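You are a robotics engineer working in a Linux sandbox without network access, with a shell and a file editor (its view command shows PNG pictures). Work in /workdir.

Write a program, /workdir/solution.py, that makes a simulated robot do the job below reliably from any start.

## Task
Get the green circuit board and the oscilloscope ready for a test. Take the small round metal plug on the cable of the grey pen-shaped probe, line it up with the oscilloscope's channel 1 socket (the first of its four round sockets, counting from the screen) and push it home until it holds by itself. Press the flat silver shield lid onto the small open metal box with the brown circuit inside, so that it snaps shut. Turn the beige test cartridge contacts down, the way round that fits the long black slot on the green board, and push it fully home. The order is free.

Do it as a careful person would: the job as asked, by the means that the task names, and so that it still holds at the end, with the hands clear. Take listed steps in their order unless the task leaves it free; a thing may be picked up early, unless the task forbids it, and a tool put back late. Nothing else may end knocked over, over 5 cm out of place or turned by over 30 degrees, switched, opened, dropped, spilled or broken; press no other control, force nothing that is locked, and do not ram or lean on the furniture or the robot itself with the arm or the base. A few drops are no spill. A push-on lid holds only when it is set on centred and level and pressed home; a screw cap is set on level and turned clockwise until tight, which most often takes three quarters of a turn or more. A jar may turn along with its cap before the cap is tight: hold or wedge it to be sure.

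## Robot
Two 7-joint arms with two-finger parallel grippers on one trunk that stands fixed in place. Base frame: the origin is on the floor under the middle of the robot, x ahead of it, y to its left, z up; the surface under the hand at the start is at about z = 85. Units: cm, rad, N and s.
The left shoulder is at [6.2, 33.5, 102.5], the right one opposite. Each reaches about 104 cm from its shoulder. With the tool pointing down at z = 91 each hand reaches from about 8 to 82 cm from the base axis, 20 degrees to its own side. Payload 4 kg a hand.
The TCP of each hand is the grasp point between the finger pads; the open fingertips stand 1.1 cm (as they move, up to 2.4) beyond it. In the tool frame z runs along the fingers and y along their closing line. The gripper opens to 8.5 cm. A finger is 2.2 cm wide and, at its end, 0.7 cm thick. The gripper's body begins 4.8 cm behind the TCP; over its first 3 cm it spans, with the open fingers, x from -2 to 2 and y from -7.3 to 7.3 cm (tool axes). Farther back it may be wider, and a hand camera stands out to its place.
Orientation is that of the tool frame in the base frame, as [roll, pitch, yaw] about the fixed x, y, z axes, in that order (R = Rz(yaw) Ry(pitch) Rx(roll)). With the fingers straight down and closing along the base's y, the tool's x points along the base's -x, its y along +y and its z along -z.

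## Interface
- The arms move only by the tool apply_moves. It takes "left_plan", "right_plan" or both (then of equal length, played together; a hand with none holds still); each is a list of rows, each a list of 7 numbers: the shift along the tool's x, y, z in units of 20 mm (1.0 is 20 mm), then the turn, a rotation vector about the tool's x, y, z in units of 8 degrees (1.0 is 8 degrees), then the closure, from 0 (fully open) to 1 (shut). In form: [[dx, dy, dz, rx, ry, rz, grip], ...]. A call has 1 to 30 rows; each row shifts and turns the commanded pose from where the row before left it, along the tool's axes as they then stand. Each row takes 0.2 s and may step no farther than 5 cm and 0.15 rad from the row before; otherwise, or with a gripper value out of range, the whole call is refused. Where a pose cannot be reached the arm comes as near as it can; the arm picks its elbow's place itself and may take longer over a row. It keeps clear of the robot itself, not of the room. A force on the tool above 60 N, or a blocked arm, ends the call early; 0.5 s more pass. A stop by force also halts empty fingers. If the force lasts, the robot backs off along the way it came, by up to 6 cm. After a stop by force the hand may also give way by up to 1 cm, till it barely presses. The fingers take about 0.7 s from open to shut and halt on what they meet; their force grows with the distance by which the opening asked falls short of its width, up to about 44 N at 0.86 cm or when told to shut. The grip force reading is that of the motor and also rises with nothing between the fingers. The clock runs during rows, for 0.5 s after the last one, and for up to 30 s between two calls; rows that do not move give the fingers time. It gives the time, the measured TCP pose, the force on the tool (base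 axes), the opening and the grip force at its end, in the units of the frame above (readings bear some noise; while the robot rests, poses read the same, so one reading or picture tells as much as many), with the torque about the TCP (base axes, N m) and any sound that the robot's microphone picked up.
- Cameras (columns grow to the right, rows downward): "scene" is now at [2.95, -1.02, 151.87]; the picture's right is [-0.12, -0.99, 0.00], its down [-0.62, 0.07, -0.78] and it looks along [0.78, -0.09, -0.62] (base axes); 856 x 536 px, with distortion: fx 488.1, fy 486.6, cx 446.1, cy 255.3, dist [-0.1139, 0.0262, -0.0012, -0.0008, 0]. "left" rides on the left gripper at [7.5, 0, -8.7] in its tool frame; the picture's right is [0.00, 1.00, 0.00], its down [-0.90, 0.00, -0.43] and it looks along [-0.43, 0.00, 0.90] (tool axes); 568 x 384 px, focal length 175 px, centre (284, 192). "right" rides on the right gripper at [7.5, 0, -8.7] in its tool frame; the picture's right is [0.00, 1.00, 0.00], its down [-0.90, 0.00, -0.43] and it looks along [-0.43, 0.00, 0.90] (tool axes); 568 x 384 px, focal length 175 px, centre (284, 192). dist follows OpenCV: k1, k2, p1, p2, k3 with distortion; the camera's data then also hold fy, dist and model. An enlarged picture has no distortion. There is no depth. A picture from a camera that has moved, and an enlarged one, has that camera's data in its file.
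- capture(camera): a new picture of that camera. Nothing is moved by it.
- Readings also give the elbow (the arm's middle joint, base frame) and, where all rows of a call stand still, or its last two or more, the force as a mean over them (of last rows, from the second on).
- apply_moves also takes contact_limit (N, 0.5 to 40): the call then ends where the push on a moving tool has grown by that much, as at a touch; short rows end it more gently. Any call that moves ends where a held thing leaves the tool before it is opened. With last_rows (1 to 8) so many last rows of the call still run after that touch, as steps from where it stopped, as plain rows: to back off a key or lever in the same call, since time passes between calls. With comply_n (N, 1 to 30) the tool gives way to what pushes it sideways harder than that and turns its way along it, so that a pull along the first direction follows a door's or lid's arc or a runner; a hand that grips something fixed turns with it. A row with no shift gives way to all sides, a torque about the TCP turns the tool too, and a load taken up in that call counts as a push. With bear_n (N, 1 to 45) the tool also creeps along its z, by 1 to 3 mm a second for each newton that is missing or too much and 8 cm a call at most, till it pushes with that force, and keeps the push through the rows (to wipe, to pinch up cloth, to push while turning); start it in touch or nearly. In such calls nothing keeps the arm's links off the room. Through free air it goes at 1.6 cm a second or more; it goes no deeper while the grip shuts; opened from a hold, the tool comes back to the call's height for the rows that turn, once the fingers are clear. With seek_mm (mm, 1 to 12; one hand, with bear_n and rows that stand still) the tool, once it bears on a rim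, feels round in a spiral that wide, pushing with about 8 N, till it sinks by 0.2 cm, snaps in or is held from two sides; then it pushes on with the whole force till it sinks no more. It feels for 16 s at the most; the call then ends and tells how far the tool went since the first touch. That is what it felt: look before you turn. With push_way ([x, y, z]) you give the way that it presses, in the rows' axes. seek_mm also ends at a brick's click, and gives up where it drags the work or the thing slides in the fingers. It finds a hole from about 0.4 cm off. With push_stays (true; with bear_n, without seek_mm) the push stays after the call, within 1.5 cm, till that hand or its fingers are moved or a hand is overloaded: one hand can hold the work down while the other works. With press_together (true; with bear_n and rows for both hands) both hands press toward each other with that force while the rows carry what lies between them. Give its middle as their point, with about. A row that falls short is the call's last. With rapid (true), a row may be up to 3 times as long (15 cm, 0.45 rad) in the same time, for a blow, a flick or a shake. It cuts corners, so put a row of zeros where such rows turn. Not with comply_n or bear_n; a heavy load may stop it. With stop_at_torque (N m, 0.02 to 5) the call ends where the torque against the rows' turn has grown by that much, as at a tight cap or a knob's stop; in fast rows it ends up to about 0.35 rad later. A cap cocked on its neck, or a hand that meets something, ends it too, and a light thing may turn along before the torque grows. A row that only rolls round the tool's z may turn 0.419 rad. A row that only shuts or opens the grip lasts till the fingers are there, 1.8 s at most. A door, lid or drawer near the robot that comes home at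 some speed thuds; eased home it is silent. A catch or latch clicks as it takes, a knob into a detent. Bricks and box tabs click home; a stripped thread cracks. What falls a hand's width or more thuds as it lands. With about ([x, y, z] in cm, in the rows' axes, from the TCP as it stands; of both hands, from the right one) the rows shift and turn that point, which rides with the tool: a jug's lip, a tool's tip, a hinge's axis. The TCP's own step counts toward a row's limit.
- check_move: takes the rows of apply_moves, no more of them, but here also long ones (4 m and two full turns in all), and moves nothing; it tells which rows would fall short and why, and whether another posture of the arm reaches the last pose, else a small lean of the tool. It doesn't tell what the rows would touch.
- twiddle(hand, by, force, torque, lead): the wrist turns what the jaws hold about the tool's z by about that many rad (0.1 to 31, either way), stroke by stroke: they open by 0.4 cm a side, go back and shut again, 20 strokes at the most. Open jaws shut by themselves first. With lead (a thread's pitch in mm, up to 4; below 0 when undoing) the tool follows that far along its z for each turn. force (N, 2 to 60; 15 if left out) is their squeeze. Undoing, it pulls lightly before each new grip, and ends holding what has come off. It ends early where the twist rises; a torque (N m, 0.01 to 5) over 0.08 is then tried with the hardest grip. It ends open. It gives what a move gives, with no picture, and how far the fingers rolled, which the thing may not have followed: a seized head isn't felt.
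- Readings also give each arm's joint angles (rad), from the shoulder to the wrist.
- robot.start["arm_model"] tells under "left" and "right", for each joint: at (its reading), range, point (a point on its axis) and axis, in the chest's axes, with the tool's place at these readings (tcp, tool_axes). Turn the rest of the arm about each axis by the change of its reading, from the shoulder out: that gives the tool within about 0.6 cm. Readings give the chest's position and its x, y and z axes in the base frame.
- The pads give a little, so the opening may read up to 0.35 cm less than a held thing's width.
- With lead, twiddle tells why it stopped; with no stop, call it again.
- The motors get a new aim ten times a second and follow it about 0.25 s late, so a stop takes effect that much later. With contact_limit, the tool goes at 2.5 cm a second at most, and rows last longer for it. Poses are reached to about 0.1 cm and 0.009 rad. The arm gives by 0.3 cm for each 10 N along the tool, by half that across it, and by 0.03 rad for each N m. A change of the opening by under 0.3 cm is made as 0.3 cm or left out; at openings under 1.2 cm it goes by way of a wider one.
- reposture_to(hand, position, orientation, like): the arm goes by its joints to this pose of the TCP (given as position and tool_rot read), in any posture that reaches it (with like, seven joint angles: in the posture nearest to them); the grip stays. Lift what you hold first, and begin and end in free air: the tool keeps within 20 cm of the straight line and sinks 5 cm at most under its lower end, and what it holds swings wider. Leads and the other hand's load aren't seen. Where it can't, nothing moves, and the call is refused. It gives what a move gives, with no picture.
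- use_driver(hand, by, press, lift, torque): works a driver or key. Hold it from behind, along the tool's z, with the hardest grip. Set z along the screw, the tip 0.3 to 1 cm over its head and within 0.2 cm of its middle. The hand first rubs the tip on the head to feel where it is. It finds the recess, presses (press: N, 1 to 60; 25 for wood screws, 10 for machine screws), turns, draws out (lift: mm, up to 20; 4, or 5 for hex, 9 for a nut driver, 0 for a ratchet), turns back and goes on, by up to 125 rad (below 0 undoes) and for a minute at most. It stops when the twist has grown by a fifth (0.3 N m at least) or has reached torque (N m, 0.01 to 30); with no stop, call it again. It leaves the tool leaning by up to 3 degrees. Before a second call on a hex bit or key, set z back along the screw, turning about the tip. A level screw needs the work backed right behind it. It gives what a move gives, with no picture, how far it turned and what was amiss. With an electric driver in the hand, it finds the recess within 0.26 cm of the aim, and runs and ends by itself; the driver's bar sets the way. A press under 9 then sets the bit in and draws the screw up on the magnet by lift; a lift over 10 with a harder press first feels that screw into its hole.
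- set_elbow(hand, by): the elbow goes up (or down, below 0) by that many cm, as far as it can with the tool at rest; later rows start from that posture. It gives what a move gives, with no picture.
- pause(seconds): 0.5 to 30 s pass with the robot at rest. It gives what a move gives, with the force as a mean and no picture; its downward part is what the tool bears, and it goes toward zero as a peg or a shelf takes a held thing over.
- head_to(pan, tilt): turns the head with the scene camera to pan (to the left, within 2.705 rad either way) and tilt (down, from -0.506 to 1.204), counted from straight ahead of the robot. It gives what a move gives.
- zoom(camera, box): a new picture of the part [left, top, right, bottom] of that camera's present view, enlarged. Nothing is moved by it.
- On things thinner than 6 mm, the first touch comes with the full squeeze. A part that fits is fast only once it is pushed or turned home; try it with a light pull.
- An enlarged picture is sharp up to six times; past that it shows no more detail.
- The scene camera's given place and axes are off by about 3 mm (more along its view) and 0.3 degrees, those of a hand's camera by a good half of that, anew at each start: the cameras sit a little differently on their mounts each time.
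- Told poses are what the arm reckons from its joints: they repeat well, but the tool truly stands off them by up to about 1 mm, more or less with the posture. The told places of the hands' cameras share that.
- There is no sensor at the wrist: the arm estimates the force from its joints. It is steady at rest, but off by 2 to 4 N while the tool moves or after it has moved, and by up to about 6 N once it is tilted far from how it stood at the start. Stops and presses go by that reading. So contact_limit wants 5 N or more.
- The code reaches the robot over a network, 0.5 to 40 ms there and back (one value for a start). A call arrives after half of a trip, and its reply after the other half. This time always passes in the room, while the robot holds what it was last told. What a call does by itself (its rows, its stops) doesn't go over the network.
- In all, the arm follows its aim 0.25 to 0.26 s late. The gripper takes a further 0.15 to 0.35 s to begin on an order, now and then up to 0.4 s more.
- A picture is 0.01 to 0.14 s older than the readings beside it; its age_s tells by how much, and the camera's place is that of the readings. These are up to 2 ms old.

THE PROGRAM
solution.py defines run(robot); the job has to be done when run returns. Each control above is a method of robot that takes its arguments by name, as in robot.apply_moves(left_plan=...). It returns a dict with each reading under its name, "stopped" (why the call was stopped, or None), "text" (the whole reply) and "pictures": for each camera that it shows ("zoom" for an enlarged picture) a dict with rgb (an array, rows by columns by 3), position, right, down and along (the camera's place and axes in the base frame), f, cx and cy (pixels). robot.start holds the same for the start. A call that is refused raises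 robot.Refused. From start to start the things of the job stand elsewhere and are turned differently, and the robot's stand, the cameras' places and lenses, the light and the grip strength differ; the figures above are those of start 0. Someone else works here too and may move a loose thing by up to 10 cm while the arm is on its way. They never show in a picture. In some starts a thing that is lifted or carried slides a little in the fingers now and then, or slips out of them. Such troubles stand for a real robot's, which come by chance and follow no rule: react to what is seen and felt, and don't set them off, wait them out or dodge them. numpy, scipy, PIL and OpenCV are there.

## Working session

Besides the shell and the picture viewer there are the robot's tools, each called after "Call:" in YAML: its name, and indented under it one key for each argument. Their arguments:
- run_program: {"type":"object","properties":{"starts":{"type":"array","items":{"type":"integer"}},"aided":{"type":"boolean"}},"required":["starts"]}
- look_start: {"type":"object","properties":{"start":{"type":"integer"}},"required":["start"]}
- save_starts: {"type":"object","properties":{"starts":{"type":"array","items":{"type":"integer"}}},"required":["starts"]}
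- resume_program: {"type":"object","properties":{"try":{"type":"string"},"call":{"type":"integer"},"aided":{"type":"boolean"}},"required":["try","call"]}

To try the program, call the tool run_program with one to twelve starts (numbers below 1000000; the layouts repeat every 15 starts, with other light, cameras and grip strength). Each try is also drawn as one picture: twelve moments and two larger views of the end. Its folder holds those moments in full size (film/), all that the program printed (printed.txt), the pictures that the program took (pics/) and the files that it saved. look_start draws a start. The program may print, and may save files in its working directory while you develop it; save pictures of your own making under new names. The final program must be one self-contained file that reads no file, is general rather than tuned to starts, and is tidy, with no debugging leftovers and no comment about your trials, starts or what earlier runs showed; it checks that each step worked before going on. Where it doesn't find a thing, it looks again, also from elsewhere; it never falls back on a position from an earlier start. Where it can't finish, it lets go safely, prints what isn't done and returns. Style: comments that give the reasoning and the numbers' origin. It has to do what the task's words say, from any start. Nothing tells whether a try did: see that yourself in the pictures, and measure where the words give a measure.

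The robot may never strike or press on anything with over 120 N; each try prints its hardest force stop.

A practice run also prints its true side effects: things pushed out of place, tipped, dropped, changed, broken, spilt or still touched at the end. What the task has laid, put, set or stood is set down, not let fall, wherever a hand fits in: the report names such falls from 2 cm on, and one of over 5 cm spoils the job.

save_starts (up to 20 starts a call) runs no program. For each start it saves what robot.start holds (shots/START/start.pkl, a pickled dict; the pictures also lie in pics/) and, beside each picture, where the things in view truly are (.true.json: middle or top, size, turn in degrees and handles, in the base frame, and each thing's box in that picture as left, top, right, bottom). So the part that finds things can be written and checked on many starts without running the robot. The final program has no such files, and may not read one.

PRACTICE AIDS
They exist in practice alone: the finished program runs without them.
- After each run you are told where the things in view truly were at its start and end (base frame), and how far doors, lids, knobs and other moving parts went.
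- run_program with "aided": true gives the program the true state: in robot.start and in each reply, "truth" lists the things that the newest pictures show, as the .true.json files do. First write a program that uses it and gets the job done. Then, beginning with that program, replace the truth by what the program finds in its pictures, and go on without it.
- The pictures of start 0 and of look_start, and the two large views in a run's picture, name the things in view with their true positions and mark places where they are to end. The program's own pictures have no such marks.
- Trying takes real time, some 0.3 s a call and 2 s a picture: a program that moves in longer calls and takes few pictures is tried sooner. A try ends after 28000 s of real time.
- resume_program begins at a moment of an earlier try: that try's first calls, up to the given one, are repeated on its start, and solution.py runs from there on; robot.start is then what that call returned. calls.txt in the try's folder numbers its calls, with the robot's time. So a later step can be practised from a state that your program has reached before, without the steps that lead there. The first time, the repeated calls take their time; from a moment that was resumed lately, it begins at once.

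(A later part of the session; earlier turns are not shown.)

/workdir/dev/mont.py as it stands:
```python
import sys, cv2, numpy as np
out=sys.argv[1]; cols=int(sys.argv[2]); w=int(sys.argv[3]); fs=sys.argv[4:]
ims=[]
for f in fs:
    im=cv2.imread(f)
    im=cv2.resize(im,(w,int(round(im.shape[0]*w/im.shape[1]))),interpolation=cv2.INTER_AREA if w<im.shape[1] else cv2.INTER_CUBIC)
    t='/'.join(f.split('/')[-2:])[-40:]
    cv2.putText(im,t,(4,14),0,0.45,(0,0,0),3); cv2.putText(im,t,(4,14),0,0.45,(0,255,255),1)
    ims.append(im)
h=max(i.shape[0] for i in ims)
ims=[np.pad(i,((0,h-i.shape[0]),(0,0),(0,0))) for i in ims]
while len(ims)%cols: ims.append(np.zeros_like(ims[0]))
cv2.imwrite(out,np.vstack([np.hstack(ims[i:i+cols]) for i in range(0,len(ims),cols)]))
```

View /workdir/view/m.png

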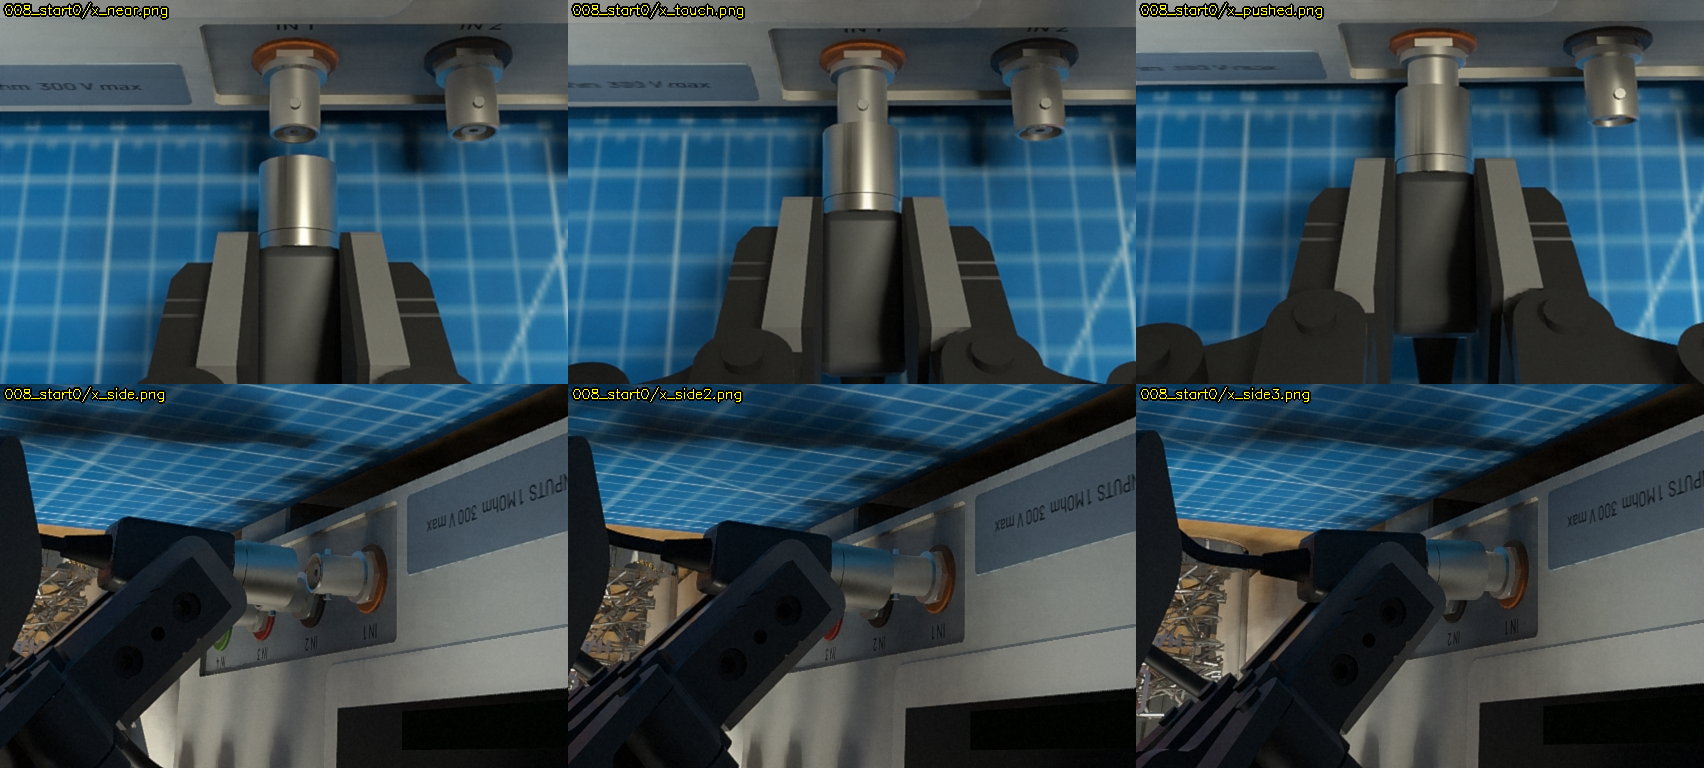

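```bash
cd /workdir; ls; ls dev runs; cat dev/base.py
```

```text
dev
pics
runs
shots
solution.py
start0
view
dev:
base.py
cal.py
cal0.pkl
e1.py
e2.py
e3.py
e4.py
e5.py
e6.py
e7.py
m0.py
m1.py
mont.py
t.py

runs:
002_start0
003_start0
004_start0
005_start0
006_start0
007_start0
008_start0
import numpy as np, cv2, json, pickle, os, time
from scipy.spatial.transform import Rotation as Rot
np.set_printoptions(precision=3, suppress=True, linewidth=160)
DOWN = np.diag([-1.0, 1.0, -1.0])
def Rz(a): return Rot.from_euler('z', a, degrees=True).as_matrix()
def Ry(a): return Rot.from_euler('y', a, degrees=True).as_matrix()
def Rx(a): return Rot.from_euler('x', a, degrees=True).as_matrix()
def project(cam, P):
    P = np.atleast_2d(np.asarray(P, float)) - cam['position']
    z = P @ cam['along']; x = P @ cam['right'] / z; y = P @ cam['down'] / z
    if cam.get('dist') is not None:
        k1, k2, p1, p2, k3 = cam['dist']; r2 = x*x + y*y
        g = 1 + k1*r2 + k2*r2*r2 + k3*r2**3
        x, y = x*g + 2*p1*x*y + p2*(r2 + 2*x*x), y*g + p1*(r2 + 2*y*y) + 2*p2*x*y
    return np.c_[cam['cx'] + cam['f']*x, cam['cy'] + cam.get('fy', cam['f'])*y]
class B:
    def __init__(s, robot):
        s.r = robot; s.last = robot.start; s.grip = {'left': 0.0, 'right': 0.0}; s.shots = {}
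    def pose(s, h):
        return np.array(s.last[h+'_position'], float), Rot.from_euler('xyz', s.last[h+'_tool_rot']).as_matrix()
    def rows(s, h, p1, R1, step=4.0, astep=0.13, n=None, grip=None):
        p, R = s.pose(h)
        if R1 is None: R1 = R
        rv = Rot.from_matrix(R.T @ R1).as_rotvec(); d = np.asarray(p1, float) - p
        if n is None: n = max(1, int(np.ceil(max(np.linalg.norm(d)/step, np.linalg.norm(rv)/astep))))
        dR = Rot.from_rotvec(rv/n).as_matrix(); out = []
        g = s.grip[h] if grip is None else grip
        for i in range(n):
            out.append([*(R.T @ d/n/2), *(np.degrees(rv/n)/8), g]); R = R @ dR
        return [[float(v) for v in r] for r in out]
    def go(s, h, p1, R1=None, step=4.0, astep=0.13, grip=None, n=None, **kw):
        if grip is not None: s.grip[h] = grip
        rows = s.rows(h, p1, R1, step, astep, n)
        for i in range(0, len(rows), 30):
            s.last = s.r.apply_moves(**{h+'_plan': rows[i:i+30]}, **kw)
            if s.last['stopped']: print('STOP', s.last['stopped']); break
        p, R = s.pose(h)
        e = np.degrees(Rot.from_matrix(R.T @ R1).magnitude()) if R1 is not None else 0
        print(h, 'to', np.asarray(p1), 'at', p, 'rot err %.2f' % e, 'F', s.last[h+'_wrist_force'], 'open', s.last[h+'_opening'], 'q', s.last[h+'_joint angles'], 'el', s.last[h+'_elbow'])
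        return s.last
    def setgrip(s, h, g):
        s.grip[h] = g
        s.last = s.r.apply_moves(**{h+'_plan': [[0, 0, 0, 0, 0, 0, float(g)]]})
        print(h, 'grip', g, 'open', s.last[h+'_opening'], 'force', s.last[h+'_grip_force'], 'F', s.last[h+'_wrist_force'], s.last['stopped'])
    def keep(s, name, rep, key):
        pic = dict(rep['pictures'][key]); pic['truth'] = rep.get('truth')
        pic['state'] = {k: v for k, v in s.last.items() if k not in ('pictures', 'text', 'arm_model', 'truth')}
        s.shots[name] = pic
        pickle.dump(pic, open(f'x_{name}.pkl', 'wb'))
        cv2.imwrite(f'x_{name}.png', pic['rgb'][..., ::-1])
        return pic
    def cap(s, cam, name):
        return s.keep(name, s.r.capture(camera=cam), cam)
    def zoom(s, cam, box, name):
        return s.keep(name, s.r.zoom(camera=cam, box=[int(round(v)) for v in box]), 'zoom')
    def zoom_at(s, cam, full, P, half, name):
        u, v = project(full, P)[0]
        H, W = full['rgb'].shape[:2]
        return s.zoom(cam, [u-half, v-half*H/W, u+half, v+half*H/W], name)
AWAY = np.diag([1.0, -1.0, -1.0])
def tool(yaw=0.0, tilt=0.0):
    """camera side points along yaw; fingers lean toward the camera side by tilt"""
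    return Rz(yaw) @ Ry(-tilt) @ AWAY
def ray(cam, uv):
    uv = np.atleast_2d(np.asarray(uv, float))
    x = (uv[:, 0]-cam['cx'])/cam['f']; y = (uv[:, 1]-cam['cy'])/cam.get('fy', cam['f'])
    if cam.get('dist') is not None:
        q = cv2.undistortPoints(np.c_[x, y].reshape(-1, 1, 2), np.eye(3), np.array(cam['dist'], float)).reshape(-1, 2); x, y = q.T
    return x[:, None]*cam['right'] + y[:, None]*cam['down'] + cam['along']
def on_z(cam, uv, z):
    d = ray(cam, uv); return cam['position'] + d*((z-cam['position'][2])/d[:, 2])[:, None]
class Kin:
    def __init__(s, start, h):
        m = start['arm_model'][h]
        s.at = np.array(m['at']); s.rng = np.array(m['range']); A = np.array(start['chest axes']).T; c = np.array(start['chest position'])
        s.pt = np.array(m['point']) @ A.T + c; s.ax = np.array(m['axis']) @ A.T; s.ax /= np.linalg.norm(s.ax, axis=1)[:, None]
        s.tcp = A @ np.array(m['tcp']) + c; s.R0 = A @ np.array(m['tool_axes']).T
    def fk(s, q, full=False):
        R = np.eye(3); t = np.zeros(3); P = []; A = []
        for i in range(7):
            P.append(R @ s.pt[i] + t); A.append(R @ s.ax[i])
            Ri = cv2.Rodrigues(s.ax[i]*(q[i]-s.at[i]))[0]
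            t = t + R @ (s.pt[i] - Ri @ s.pt[i]); R = R @ Ri
        p = R @ s.tcp + t; Rt = R @ s.R0
        return (p, Rt, np.array(P), np.array(A)) if full else (p, Rt)
    def ik(s, p, R, q0, it=100):
        q = np.array(q0, float)
        for _ in range(it):
            pc, Rc, P, A = s.fk(q, True)
            e = np.r_[(p-pc)/30, cv2.Rodrigues(R @ Rc.T)[0].ravel()]
            if np.linalg.norm(e) < 1e-4: break
            J = np.vstack([np.cross(A, pc-P).T/30, A.T])
            dq = J.T @ np.linalg.solve(J @ J.T + 1e-3*np.eye(6), e)
            dq *= min(1, 0.3/np.abs(dq).max())
            q = np.clip(q+dq, s.rng[:, 0]+.02, s.rng[:, 1]-.02)
        return q, np.linalg.norm(e)
CAM = np.array([7.5, 0, -8.7])
def handcam(p, R):
    return dict(position=p + R @ CAM, right=R @ [0, 1, 0], down=R @ [-0.9025, 0, -0.4307], along=R @ [-0.4307, 0, 0.9025], f=174.9, cx=284., cy=192.)
def look(b, h, P, size, name):
    c = handcam(*b.pose(h)); u, v = project(c, P)[0]
    half = size/2*174.9/((np.array(P)-c['position']) @ c['along'])
    half = max(half, 32)
    box = [u-half*568/384, v-half, u+half*568/384, v+half]
    box = np.clip(box, 0, [568, 384, 568, 384])
    return b.zoom(h, box, name)
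def repost(b, h, p, R, like=None):
    k = Kin(b.r.start, h)
    q, e = k.ik(np.array(p, float), R, like if like is not None else b.last[h+'_joint angles'])
    b.last = b.r.reposture_to(hand=h, position=[float(v) for v in p], orientation=[float(v) for v in Rot.from_matrix(R).as_euler('xyz')], like=[float(v) for v in q])
    print('repost', h, b.pose(h)[0], b.last[h+'_joint angles'], b.last['stopped'], b.last['time'])
def view(b, h, P, yaw, tilt, dist, off, size, name):
    """camera at dist from P, seeing it 'off' degrees from the tool's z toward the fingers"""
    R = tool(yaw, tilt); d = R @ np.array([-np.sin(np.radians(off)), 0, np.cos(np.radians(off))])
    p = np.array(P) - d*dist - R @ CAM
    b.go(h, p, R)
    return look(b, h, P, size, name)
HULL = np.array([[sx*1.1, sy*5.0, 1.1] for sx in (-1, 1) for sy in (-1, 1)] + [[sx*2, sy*7.3, -4.8] for sx in (-1, 1) for sy in (-1, 1)] + [[sx*4.5, sy*3, -12] for sx in (-1, 1) for sy in (-1, 1)] + [[9.5, 0, -7]])
def view(b, h, P, yaw, tilt, dist, off, size, name, floor=89.5):
    R = tool(yaw, tilt); d = R @ np.array([-np.sin(np.radians(off)), 0, np.cos(np.radians(off))])
    while True:
        p = np.array(P) - d*dist - R @ CAM
        if (HULL @ R.T + p)[:, 2].min() > floor: break
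        dist += 0.5
    b.go(h, p, R)
    return look(b, h, P, size, name)
def ext(w):
    return 1.1 + 0.92*5.715*(np.sqrt(1-(0.6587-(8.53-w)/11.43)**2)-0.7524)
def short(rep):
    keep = [l for l in rep['text'].split('\n') if not any(k in l for k in ('_position:', '_tool_rot:', '_wrist_', '_opening:', '_grip_force:', 'joint angles', '_elbow', 'chest', 'head pan', 'joints allow'))]
    return ' | '.join(keep)
BIAS = {'left': np.array([-0.056, -0.096, 0.0]), 'right': np.array([0.05, 0.012, 0.03])}
class B2(B):
    def pose(s, h):
        p, R = B.pose(s, h); return p + BIAS[h], R
    def say(s, h, tag=''):
        p, R = s.pose(h)
        print(f"{tag} {h[0]} p{p} F{s.last[h+'_wrist_force']} T{s.last[h+'_wrist_torque']} o{s.last[h+'_opening']} g{s.last[h+'_grip_force']} {short(s.last)}")
    def go(s, h, p1, R1=None, step=4.0, astep=0.13, grip=None, n=None, still=0, tag='go', **kw):
        if grip is not None: s.grip[h] = grip
        rows = s.rows(h, p1, R1, step, astep, n) + [[0]*6+[float(s.grip[h])]]*still
        for i in range(0, len(rows), 30):
            s.last = s.r.apply_moves(**{h+'_plan': rows[i:i+30]}, **kw)
            if s.last['stopped']: break
        e = np.degrees(Rot.from_matrix(R1 @ s.pose(h)[1].T).as_rotvec()) if R1 is not None else 0
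        s.say(h, f'{tag} err {np.asarray(p1)-s.pose(h)[0]} {e}')
        return s.last
    def exact(s, h, p, R, n=2):
        for i in range(n): s.go(h, p, R, still=1, tag='exact')
    def still(s, h, n, tag='still', **kw):
        s.last = s.r.apply_moves(**{h+'_plan': [[0]*6+[float(s.grip[h])]]*n}, **kw); s.say(h, tag)
    def setgrip(s, h, g):
        s.grip[h] = g; s.still(h, 1, f'grip {g:.3f}')
class B3(B2):
    """tracks the commanded pose"""
    def __init__(s, robot):
        B2.__init__(s, robot); s.cmd = {h: s.pose(h) for h in ('left', 'right')}
    def rows(s, h, p1, R1, step=4.0, astep=0.13, n=None, grip=None):
        meas = s.pose; s.pose = lambda hh: s.cmd[hh]
        try: return B.rows(s, h, p1, R1, step, astep, n, grip)
        finally: del s.pose
    def go(s, h, p1, R1=None, **kw):
        p0, R0 = s.cmd[h]; p1 = np.array(p1, float)
        if R1 is None: R1 = R0
        B2.go(s, h, p1, R1, **kw)
        if not s.last['stopped']: s.cmd[h] = (p1, R1)
        elif "row's line" in s.last['stopped']:
            d = (p1-p0)/np.linalg.norm(p1-p0); s.cmd[h] = (p0+d*((s.pose(h)[0]-p0) @ d), R1)
        else: s.cmd[h] = s.pose(h)
        return s.last
def scene(b, P, half, name):
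    P = np.array(P, float); d = P-[0, 0, 152]
    b.last = b.r.head_to(pan=float(np.arctan2(d[1], d[0])), tilt=float(np.arctan2(-d[2], np.hypot(*d[:2]))))
    return b.zoom('scene', [428-half, 268-half*.626, 428+half, 268+half*.626], name)
```

```bash
cd /workdir; cat dev/e7.py; echo ------; cat dev/e6.py; echo -----; cat dev/cal.py; echo ------; cat dev/m0.py; echo ------; cat dev/m1.py
```

```text
def run(robot):
    b = B3(robot); h = 'right'; b.grip[h] = 1
    R = tool(0, 45); plug = np.array([70.66, -54.02, 85.75]); p0 = np.array([69.76, -54.058, 87.7])
    sock = np.array([89.95, 5.87, 88.42]); tip = plug+[3, 0, 0]-p0
    b.go('left', [55, 35, 110], tool(-90, 0)); b.go('left', [60, 35, 105], tool(0, 0)); b.go('left', [72, 28, 100], tool(120, -30))
    b.go('left', [84, 20, 90.5], tool(120, -40), still=1)
    b.go(h, sock-tip+[-2, 0, 0], R, step=1, still=1)
    for x in (-1.2, -.7):
        b.cmd[h] = (b.cmd[h][0] + 0.6*(b.pose(h)[0]-b.cmd[h][0]), R)
        b.go(h, sock-tip+[x, 0, 0], R, step=.1)
    look(b, h, sock-[1, 0, 0], 7, 'near'); look(b, 'left', sock-[1, 0, 0], 7, 'side')
    b.go(h, sock-tip+[.5, 0, 0], R, step=.1, contact_limit=5)
    look(b, h, sock-[1, 0, 0], 7, 'touch'); look(b, 'left', sock-[1, 0, 0], 7, 'side2')
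    b.still(h, 2, 'seek', bear_n=12, seek_mm=3, push_way=[float(v) for v in R.T @ [1, 0, 0]])
    print(b.last['text'][-400:])
    look(b, h, sock-[1, 0, 0], 7, 'pushed'); look(b, 'left', sock-[1, 0, 0], 7, 'side3')
    b.cmd[h] = b.pose(h)
    b.still(h, 1)
    b.go(h, b.pose(h)[0]-[.25, 0, 0], R, step=.1, still=2, tag='pull')
------
def run(robot):
    b = B3(robot); h = 'right'; b.grip[h] = 1
    print([k for k in robot.start])
    R = tool(0, 45); plug = np.array([70.66, -54.02, 85.75]); p0 = np.array([69.76, -54.058, 87.7])
    sock = np.array([89.95, 5.87, 88.42]); tip = plug+[3, 0, 0]-p0
    b.go(h, sock-tip+[-2, 0, 0], R, step=1, still=1)
    for x in (-1.5, -1.1, -.7, -.3):
        b.cmd[h] = (b.cmd[h][0] + 0.6*(b.pose(h)[0]-b.cmd[h][0]), R)
        b.go(h, sock-tip+[x, 0, 0], R, step=.1)
    look(b, h, sock-[1, 0, 0], 7, 'near')
    for x in np.arange(0, 2.1, .15):
        b.go(h, sock-tip+[x, 0, 0], R, step=.1, tag='x%.2f' % x)
        if b.last['right_wrist_force'][0] < -16: break
        if abs(x-.6) < .01: look(b, h, sock-[1, 0, 0], 7, 'touch')
    look(b, h, sock-[1, 0, 0], 7, 'pushed')
    b.go(h, b.pose(h)[0]-[.25, 0, 0], R, step=.1, still=2, tag='pull')
    b.go(h, b.cmd[h][0]+[.25, 0, 0], R, step=.1, still=2, tag='back')
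    b.setgrip(h, 1-3.5/8.53)
    b.go(h, b.cmd[h][0]+[-2, 0, 2], R, step=1, still=2)
    look(b, h, sock-[1, 0, 0], 7, 'after')
-----
exec(open('dev/base.py').read())
from scipy.optimize import least_squares
MOUNT=np.array([[0,1,0],[-0.9025,0,-0.4307],[-0.4307,0,0.9025]]).T
def corr(c,x):
    Rc=np.array([c['right'],c['down'],c['along']]).T
    R2=Rc@Rot.from_rotvec(x[3:6]).as_matrix(); d=dict(c)
    d['position']=c['position']+Rc@x[:3]; d['right'],d['down'],d['along']=R2.T
    return d
def ortho(c,centre,half,res,z):
    n=int(2*half/res); g=(np.arange(n)-(n-1)/2)*res
    X,Y=np.meshgrid(centre[0]-g,centre[1]-g,indexing='ij')
    P=np.c_[X.ravel(),Y.ravel(),np.full(n*n,z)]
    uv=(project(c,P)-PIX).astype(np.float32).reshape(n,n,2)
    im=cv2.remap(c['rgb'],uv[...,0],uv[...,1],cv2.INTER_CUBIC)
    return im,uv,P.reshape(n,n,3)
PIX=0.5
def calibrate(pics,centre,z0=85.2,verbose=True):
    x=np.zeros(7); res=0.08
    for it in range(3):
        cams=[corr(c,x) for c in pics]; O=[]
        for c in cams:
            im,uv,P=ortho(c,centre,16,res,z0+x[6]); f=im.astype(np.float32)
            blue=((f[...,2]-f[...,0])>0.15*f[...,2]+5)&(f[...,2]>f[...,1]*1.05)&(f[...,2]>50)
            ok=blue&(uv[...,1]<205)&(np.linalg.norm(P-c['position'],axis=2)<30)
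            ok=cv2.erode(cv2.morphologyEx(ok.astype(np.uint8),cv2.MORPH_CLOSE,np.ones((5,5))),np.ones((17,17)))
            g=np.log(f[...,:2].mean(2)+10); g=cv2.GaussianBlur(g,(0,0),1.0)-cv2.GaussianBlur(g,(0,0),6)
            g=g/np.sqrt(cv2.GaussianBlur(g*g,(0,0),10)+1e-4)
            O.append((np.clip(128+40*g,0,255).astype(np.uint8),ok))
        pairs=[]
        for i in range(len(pics)):
            for j in range(i+1,len(pics)):
                m=O[i][1]&O[j][1]
                p=cv2.goodFeaturesToTrack(O[i][0],150,0.05,12,mask=m,blockSize=9)
                if p is None or len(p)<10: continue
                q,st,err=cv2.calcOpticalFlowPyrLK(O[i][0],O[j][0],p,None,winSize=(21,21),maxLevel=0)
                k=(st.ravel()>0)&(err.ravel()<18)&(np.linalg.norm(q-p,axis=2).ravel()<5)
                if k.sum()<10: continue
                n=O[i][0].shape[0]
                W=lambda a: np.c_[centre[0]-(a[:,0,1]-(n-1)/2)*res,centre[1]-(a[:,0,0]-(n-1)/2)*res,np.full(len(a),z0+x[6])]
                pairs.append((i,j,project(cams[i],W(p[k])),project(cams[j],W(q[k]))))
        N=len(pics)
        def resid(y):
            cs=[corr(c,y[:6]+y[7+6*i:13+6*i]*np.array([.015]*3+[.0005]*3)) for i,c in enumerate(pics)]
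            r=[(on_z(cs[i],a,z0+y[6])-on_z(cs[j],b,z0+y[6]))[:,:2].ravel()/0.05 for i,j,a,b in pairs]
            return np.r_[np.concatenate(r),y[:3]/.15,y[3:6]/.002,y[6]/.1,y[7:]]
        s=least_squares(resid,np.r_[x,np.zeros(6*N)],loss='soft_l1',x_scale='jac'); x=s.x[:7]
        r=resid(s.x); 
        if verbose:
            cov=np.linalg.inv(s.jac.T@s.jac); sd=np.sqrt(np.diag(cov))
            print(it,len(pairs),len(r),'med',np.median(np.abs(r))*.05,'t(tool)',MOUNT@x[:3],'rot',np.degrees(x[3:6]),'z',x[6].round(3),'sd',sd[:3],np.degrees(sd[3:6]),sd[6].round(3))
    if verbose: print(s.x[7:].reshape(-1,6))
    return x
if __name__=='__main__':
    out={}
    for h,cen in [('left',[58,28]),('right',[52,16])]:
        pics=[pickle.load(open(f'runs/004_start0/x_cal_{h}_{i}.pkl','rb')) for i in range(8)]
        for PIX in (0.0,0.5):
            print(h,PIX); out[h]=calibrate(pics,cen)
    pickle.dump(out,open('dev/cal0.pkl','wb'))
------
_n=__name__; __name__='x'
exec(open('dev/cal.py').read())
__name__=_n
CAL=pickle.load(open('dev/cal0.pkl','rb'))
def L(n,run='004_start0',h=None):
    c=pickle.load(open(f'runs/{run}/x_{n}.pkl','rb'))
    h=h or ('right' if n[:4] in('plug','sock') else 'left')
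    return corr(c,CAL[h])
def plane(c,o,ex,ey,hx,hy,res,grid=True):
    """picture of the plane through o; columns along ex, rows along ey"""
    gx=np.arange(-hx,hx,res)+res/2; gy=np.arange(-hy,hy,res)+res/2
    X,Y=np.meshgrid(gx,gy); P=np.array(o)+X[...,None]*np.array(ex)+Y[...,None]*np.array(ey)
    uv=(project(c,P.reshape(-1,3))-.5).astype(np.float32).reshape(*X.shape,2)
    im=cv2.remap(c['rgb'],uv[...,0],uv[...,1],cv2.INTER_CUBIC)[...,::-1].copy()
    if grid:
        for a in range(-int(hx),int(hx)+1):
            for b_ in range(-int(hy),int(hy)+1):
                cv2.drawMarker(im,(int((a+hx)/res),int((b_+hy)/res)),(0,0,255) if (a or b_) else (0,255,255),0,5)
    return im
def tri(obs):
    A=np.zeros((3,3)); b=np.zeros(3)
    for c,uv in obs:
        d=ray(c,uv)[0]; d/=np.linalg.norm(d); M=np.eye(3)-np.outer(d,d); A+=M; b+=M@c['position']
    P=np.linalg.solve(A,b); return P,[np.linalg.norm(project(c,P)[0]-uv).round(1) for c,uv in obs]
def grid(ims,cols,fn='view/m.png'):
    h=max(i.shape[0] for i in ims); w=max(i.shape[1] for i in ims)
    ims=[np.pad(i,((0,h-i.shape[0]),(0,w-i.shape[1]),(0,0))) for i in ims]
    while len(ims)%cols: ims.append(np.zeros_like(ims[0]))
    cv2.imwrite(fn,np.vstack([np.hstack(ims[i:i+cols]) for i in range(0,len(ims),cols)]))
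------
exec(open('dev/m0.py').read())
from scipy.ndimage import map_coordinates, gaussian_filter1d
CH={'light':(1/3,1/3,1/3),'warm':(1,0,-1),'green':(-1,1,0),'blue':(0,0,1),'red':(1,0,0)}
def line(a,b,inw,ch,ridge=False,step=0.5,trim=0.15):
    a=np.array(a,float);b=np.array(b,float);Ln=np.linalg.norm(b-a);t=(b-a)/Ln;n=max(1,int(round((Ln-2*trim)/step)))
    return a+t*trim,b-t*trim,inw,ch,ridge
def pieces(E,counts):
    out=[]
    for (a,b,inw,ch,ridge),n in zip(E,counts):
        for i in range(n):
            out.append(np.r_[a+(b-a)*(i+.5)/n,(b-a)/n/2,inw,CH[ch],ridge])
    return np.array(out,float)
def rect(cx,cy,z,lx,ly,ch,sign=1,ridge=False,sides='0123',trim=.15):
    c=np.array([cx,cy,z]);X=np.array([lx/2,0,0]);Y=np.array([0,ly/2,0])
    S={'0':(c+X-Y,c+X+Y,-X),'1':(c-X-Y,c-X+Y,X),'2':(c+Y-X,c+Y+X,-Y),'3':(c-Y-X,c-Y+X,Y)}
    return [line(S[k][0],S[k][1],sign*S[k][2]/np.linalg.norm(S[k][2]),ch,ridge,trim=trim) for k in sides]
def circle(c,r,ch,sign=1,ridge=False,ax=((1,0,0),(0,1,0)),n=10):
    out=[];u,v=np.array(ax,float)
    for a in np.arange(n)*2*np.pi/n:
        e=np.cos(a)*u+np.sin(a)*v;t=-np.sin(a)*u+np.cos(a)*v
        out.append((np.array(c)+r*e-t*r*.2,np.array(c)+r*e+t*r*.2,-sign*e,ch,ridge))
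    return out
def measure(c,P,reach):
    m=project(c,P[:,:3]);t=project(c,P[:,:3]+P[:,3:6])-m;n=t[:,::-1]*[1,-1];n/=np.linalg.norm(n,axis=1)[:,None]
    n*=np.sign(((project(c,P[:,:3]+.01*P[:,6:9])-m)*n).sum(1))[:,None]
    ppc=c['f']/np.mean((P[:,:3]-c['position'])@c['along']);r=max(2.5,reach*ppc)
    s=np.arange(-int(2*r+10),int(2*r+10)+1)*.5
    G=m[:,None,None]+s[None,:,None,None]*n[:,None,None]+np.linspace(-1,1,9)[None,None,:,None]*t[:,None,None]-.5
    im=c['rgb'].astype(np.float32)
    pr=sum(map_coordinates(im[...,k],[G[...,1],G[...,0]],order=1,mode='nearest').mean(2)*P[:,9+k,None] for k in range(3))
    resp=np.where(P[:,12:13]>0,-gaussian_filter1d(pr,2.5,axis=1,order=2)*5,gaussian_filter1d(pr,2,axis=1,order=1)*2)
    pk=(resp>=np.roll(resp,1,1))&(resp>np.roll(resp,-1,1))&(np.abs(s)<=r)
    sc=np.where(pk,resp*(1-.5*(s/r)**2),-1);k=np.clip(sc.argmax(1),1,len(s)-2);i=np.arange(len(P))
    a,b,d=resp[i,k-1],resp[i,k],resp[i,k+1];off=s[k]+.5*.5*(a-d)/np.minimum(a-2*b+d,-1e-9)
    H,W=im.shape[:2];ok=(sc[i,k]>1.5)&(m>6).all(1)&(m[:,0]<W-6)&(m[:,1]<H-6)
    return n,m+n*off[:,None],ok,ppc
def fit(cams,model,p0,sig,reaches=(.3,.15,.08,.05),show=None):
    """model(p dict, cam)-> edges in part frame; pose keys x,y,z,yaw,(rx,ry)"""
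    keys=[k for k in p0 if sig.get(k,1)>0];v0=np.array([p0[k] for k in keys],float);sg=np.array([sig.get(k,1) for k in keys]);v=v0.copy()
    def world(v,c,counts=None):
        p={**p0,**dict(zip(keys,v))};R=Rz(p['yaw'])@Ry(p.get('ry',0))@Rx(p.get('rx',0));o=np.array([p['x'],p['y'],p['z']])
        E=model(p,R.T@(c['position']-o))
        counts=counts or [max(1,int(round(np.linalg.norm(e[1]-e[0])/.5))) for e in E]
        P=pieces(E,counts);P[:,:3]=P[:,:3]@R.T+o;P[:,3:6]=P[:,3:6]@R.T;P[:,6:9]=P[:,6:9]@R.T
        return P,counts
    for reach in reaches:
        M=[]
        for c in cams:
            P,cn=world(v,c);M.append((cn,)+measure(c,P,reach))
        def res(v,sep=False):
            r=[(((project(c,world(v,c,cn)[0][:,:3])-q)*n).sum(1)/ppc)[ok] for c,(cn,n,q,ok,ppc) in zip(cams,M)]
            return r if sep else np.r_[np.concatenate(r)/max(.015,reach/5),(v-v0)/sg*.3]
        v=least_squares(res,v,loss='cauchy').x
    print({k:round(float(a),3) for k,a in zip(keys,v)});print(' med res',[(round(float(np.median(np.abs(r))),3),int((np.abs(r)<.03).sum()),len(m[1])) for r,m in zip(res(v,True),M)])
    if show is not None:
        for c,(cn,n,q,ok,ppc) in zip(cams,M):
            im=c['rgb'][...,::-1].copy();P=world(v,c,cn)[0]
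            for a,b,o in zip(project(c,P[:,:3]-P[:,3:6]*.6),project(c,P[:,:3]+P[:,3:6]*.6),ok):
                cv2.line(im,tuple(((a-.5)*16).astype(int).tolist()),tuple(((b-.5)*16).astype(int).tolist()),(0,255,0) if o else (0,0,255),1,cv2.LINE_AA,4)
            show.append(im)
    return {**p0,**dict(zip(keys,v))}
```

```bash
cd /workdir; ls runs/008_start0 runs/008_start0/pics; cat runs/008_start0/calls.txt; cat runs/008_start0/printed.txt | cut -c1-420; python3 dev/mont.py view/m.png 2 568 runs/008_start0/x_near.png runs/008_start0/x_side.png runs/008_start0/x_pushed.png runs/008_start0/x_side3.png
```

```text
runs/008_start0:
calls.txt
film
film.png
pics
printed.txt
solution.py
x_near.pkl
x_near.png
x_pushed.pkl
x_pushed.png
x_side.pkl
x_side.png
x_side2.pkl
x_side2.png
x_side3.pkl
x_side3.png
x_touch.pkl
x_touch.png

runs/008_start0/pics:
038_zoom.json
038_zoom.png
039_zoom.json
039_zoom.png
041_zoom.json
041_zoom.png
042_zoom.json
042_zoom.png
045_zoom.json
045_zoom.png
046_zoom.json
046_zoom.png
1 2.7 s apply_moves
2 5.8 s apply_moves
3 9.7 s apply_moves
4 12.1 s apply_moves
5 13.8 s apply_moves
6 13.8 s zoom
7 15.2 s apply_moves
8 15.2 s zoom
9 16.7 s apply_moves
10 16.8 s zoom
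11 19.3 s apply_moves
12 20.5 s head_to
13 20.5 s zoom
14 25.1 s apply_moves
15 26.1 s head_to
16 26.1 s zoom
17 29.5 s apply_moves
18 30.5 s head_to
19 30.6 s zoom
20 33.7 s apply_moves
21 36.8 s apply_moves
22 39.9 s apply_moves
23 44.0 s apply_moves
24 45.7 s apply_moves
25 47.4 s apply_moves
26 49.5 s apply_moves
27 51.2 s apply_moves
28 51.2 s zoom
29 51.3 s zoom
30 54.0 s apply_moves
31 54.1 s zoom
32 54.1 s zoom
33 63.1 s apply_moves
34 63.1 s zoom
35 63.2 s zoom
36 63.9 s apply_moves
37 65.4 s apply_moves
go err [-0.044  0.006 -0.09 ] [ 0.    -0.091 -0.275] l p[ 55.044  34.994 110.09 ] F[-1.7, 0.2, 1.1] T[-0.21, -0.15, -0.04] o8.53 g0.0 time: 36.8
go err [-0.024 -0.054 -0.16 ] [ 0.023  0.115 -0.115] l p[ 60.024  35.054 105.16 ] F[-0.8, 1.0, 1.2] T[-0.19, -0.26, -0.11] o8.53 g0.1 time: 39.9
go err [-0.054 -0.004 -0.22 ] [ 0.03   0.109 -0.023] l p[ 72.054  28.004 100.22 ] F[-1.1, 0.3, 1.0] T[-0.19, -0.07, 0.01] o8.53 g0.0 time: 44.0
go err [-0.004 -0.054 -0.07 ] [ 0.201  0.096 -0.192] l p[84.004 20.054 90.57 ] F[-1.8, -0.1, 0.3] T[-0.21, -0.16, -0.01] o8.53 g0.0 time: 45.7
go err [-0.02  0.01 -0.07] [-0.226  0.092 -0.112] r p[84.07   5.822 90.44 ] F[-2.7, 0.2, -3.9] T[-0.16, -0.68, -0.05] o1.48 g43.4 time: 47.4
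go err [ 0.03  0.03 -0.05] [-0.226  0.092 -0.112] r p[84.82   5.802 90.42 ] F[-2.4, 0.0, -1.7] T[-0.06, -0.5, 0.03] o1.48 g43.6 time: 49.5
go err [0.02 0.05 0.02] [-0.226  0.092 -0.112] r p[85.33   5.782 90.35 ] F[-2.2, 1.5, -2.3] T[-0.22, -0.42, -0.09] o1.48 g44.3 time: 51.2
go err [ 0.51 -0.04  0.  ] [-0.147 -0.309  0.084] r p[86.04   5.872 90.37 ] F[-2.1, 1.0, -2.3] T[-0.17, -0.52, -0.15] o1.48 g43.8 time: 54.0 | stopped in row 11 (right hand): the force on the tool changed by as much as was asked; the commanded pose now lies on the row's line, as far along as the tool got
seek r p[86.91   5.852 90.55 ] F[2.1, 0.7, -5.9] T[-0.15, -0.34, -0.08] o1.48 g43.9 time: 63.1 | left_mean force: [-1.07, -0.02, -0.48] | right_mean force: [-9.87, -0.39, -2.64] | right hand out of reach, approached as far as the arm can: row 2 (row 2: joint 4 at its end (1 is at the shoulder); short by 0.0 cm and 0.0 rad) | the right tool went since the first touch: [0.84, -0.06, 0.15] | stopped in row 2 (right hand
0 rad)
right joints allow a turn about the tool's z of: [2.269, -3.665]
the right tool went since the first touch: [0.84, -0.06, 0.15]
chest position: [0.03, 0.01, 102.47]
chest axes: [[1.0, 0.0, -0.0002], [0.0, 1.0, 0.0], [0.0002, 0.0, 1.0]]
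head pan, tilt: [-0.431, 0.716]
stopped in row 2 (right hand): it sank and bears again, or is held from two sides; the commanded pose is now the measured one
still r p[86.91   5.852 90.55 ] F[2.0, 0.5, -5.9] T[-0.15, -0.34, -0.1] o1.48 g43.8 time: 63.9 | left_mean force: [-1.81, 0.16, 0.83] | right_mean force: [1.89, 0.61, -5.84]
pull err [-0.07  0.05  0.26] [ 0.146 -0.424  0.26 ] r p[86.73   5.802 90.29 ] F[2.7, 2.1, -7.4] T[-0.26, -0.29, -0.16] o1.48 g44.4 time: 65.4 | left_mean force: [-1.39, -0.35, 0.41] | right_mean force: [2.6, 1.99, -7.08]
```

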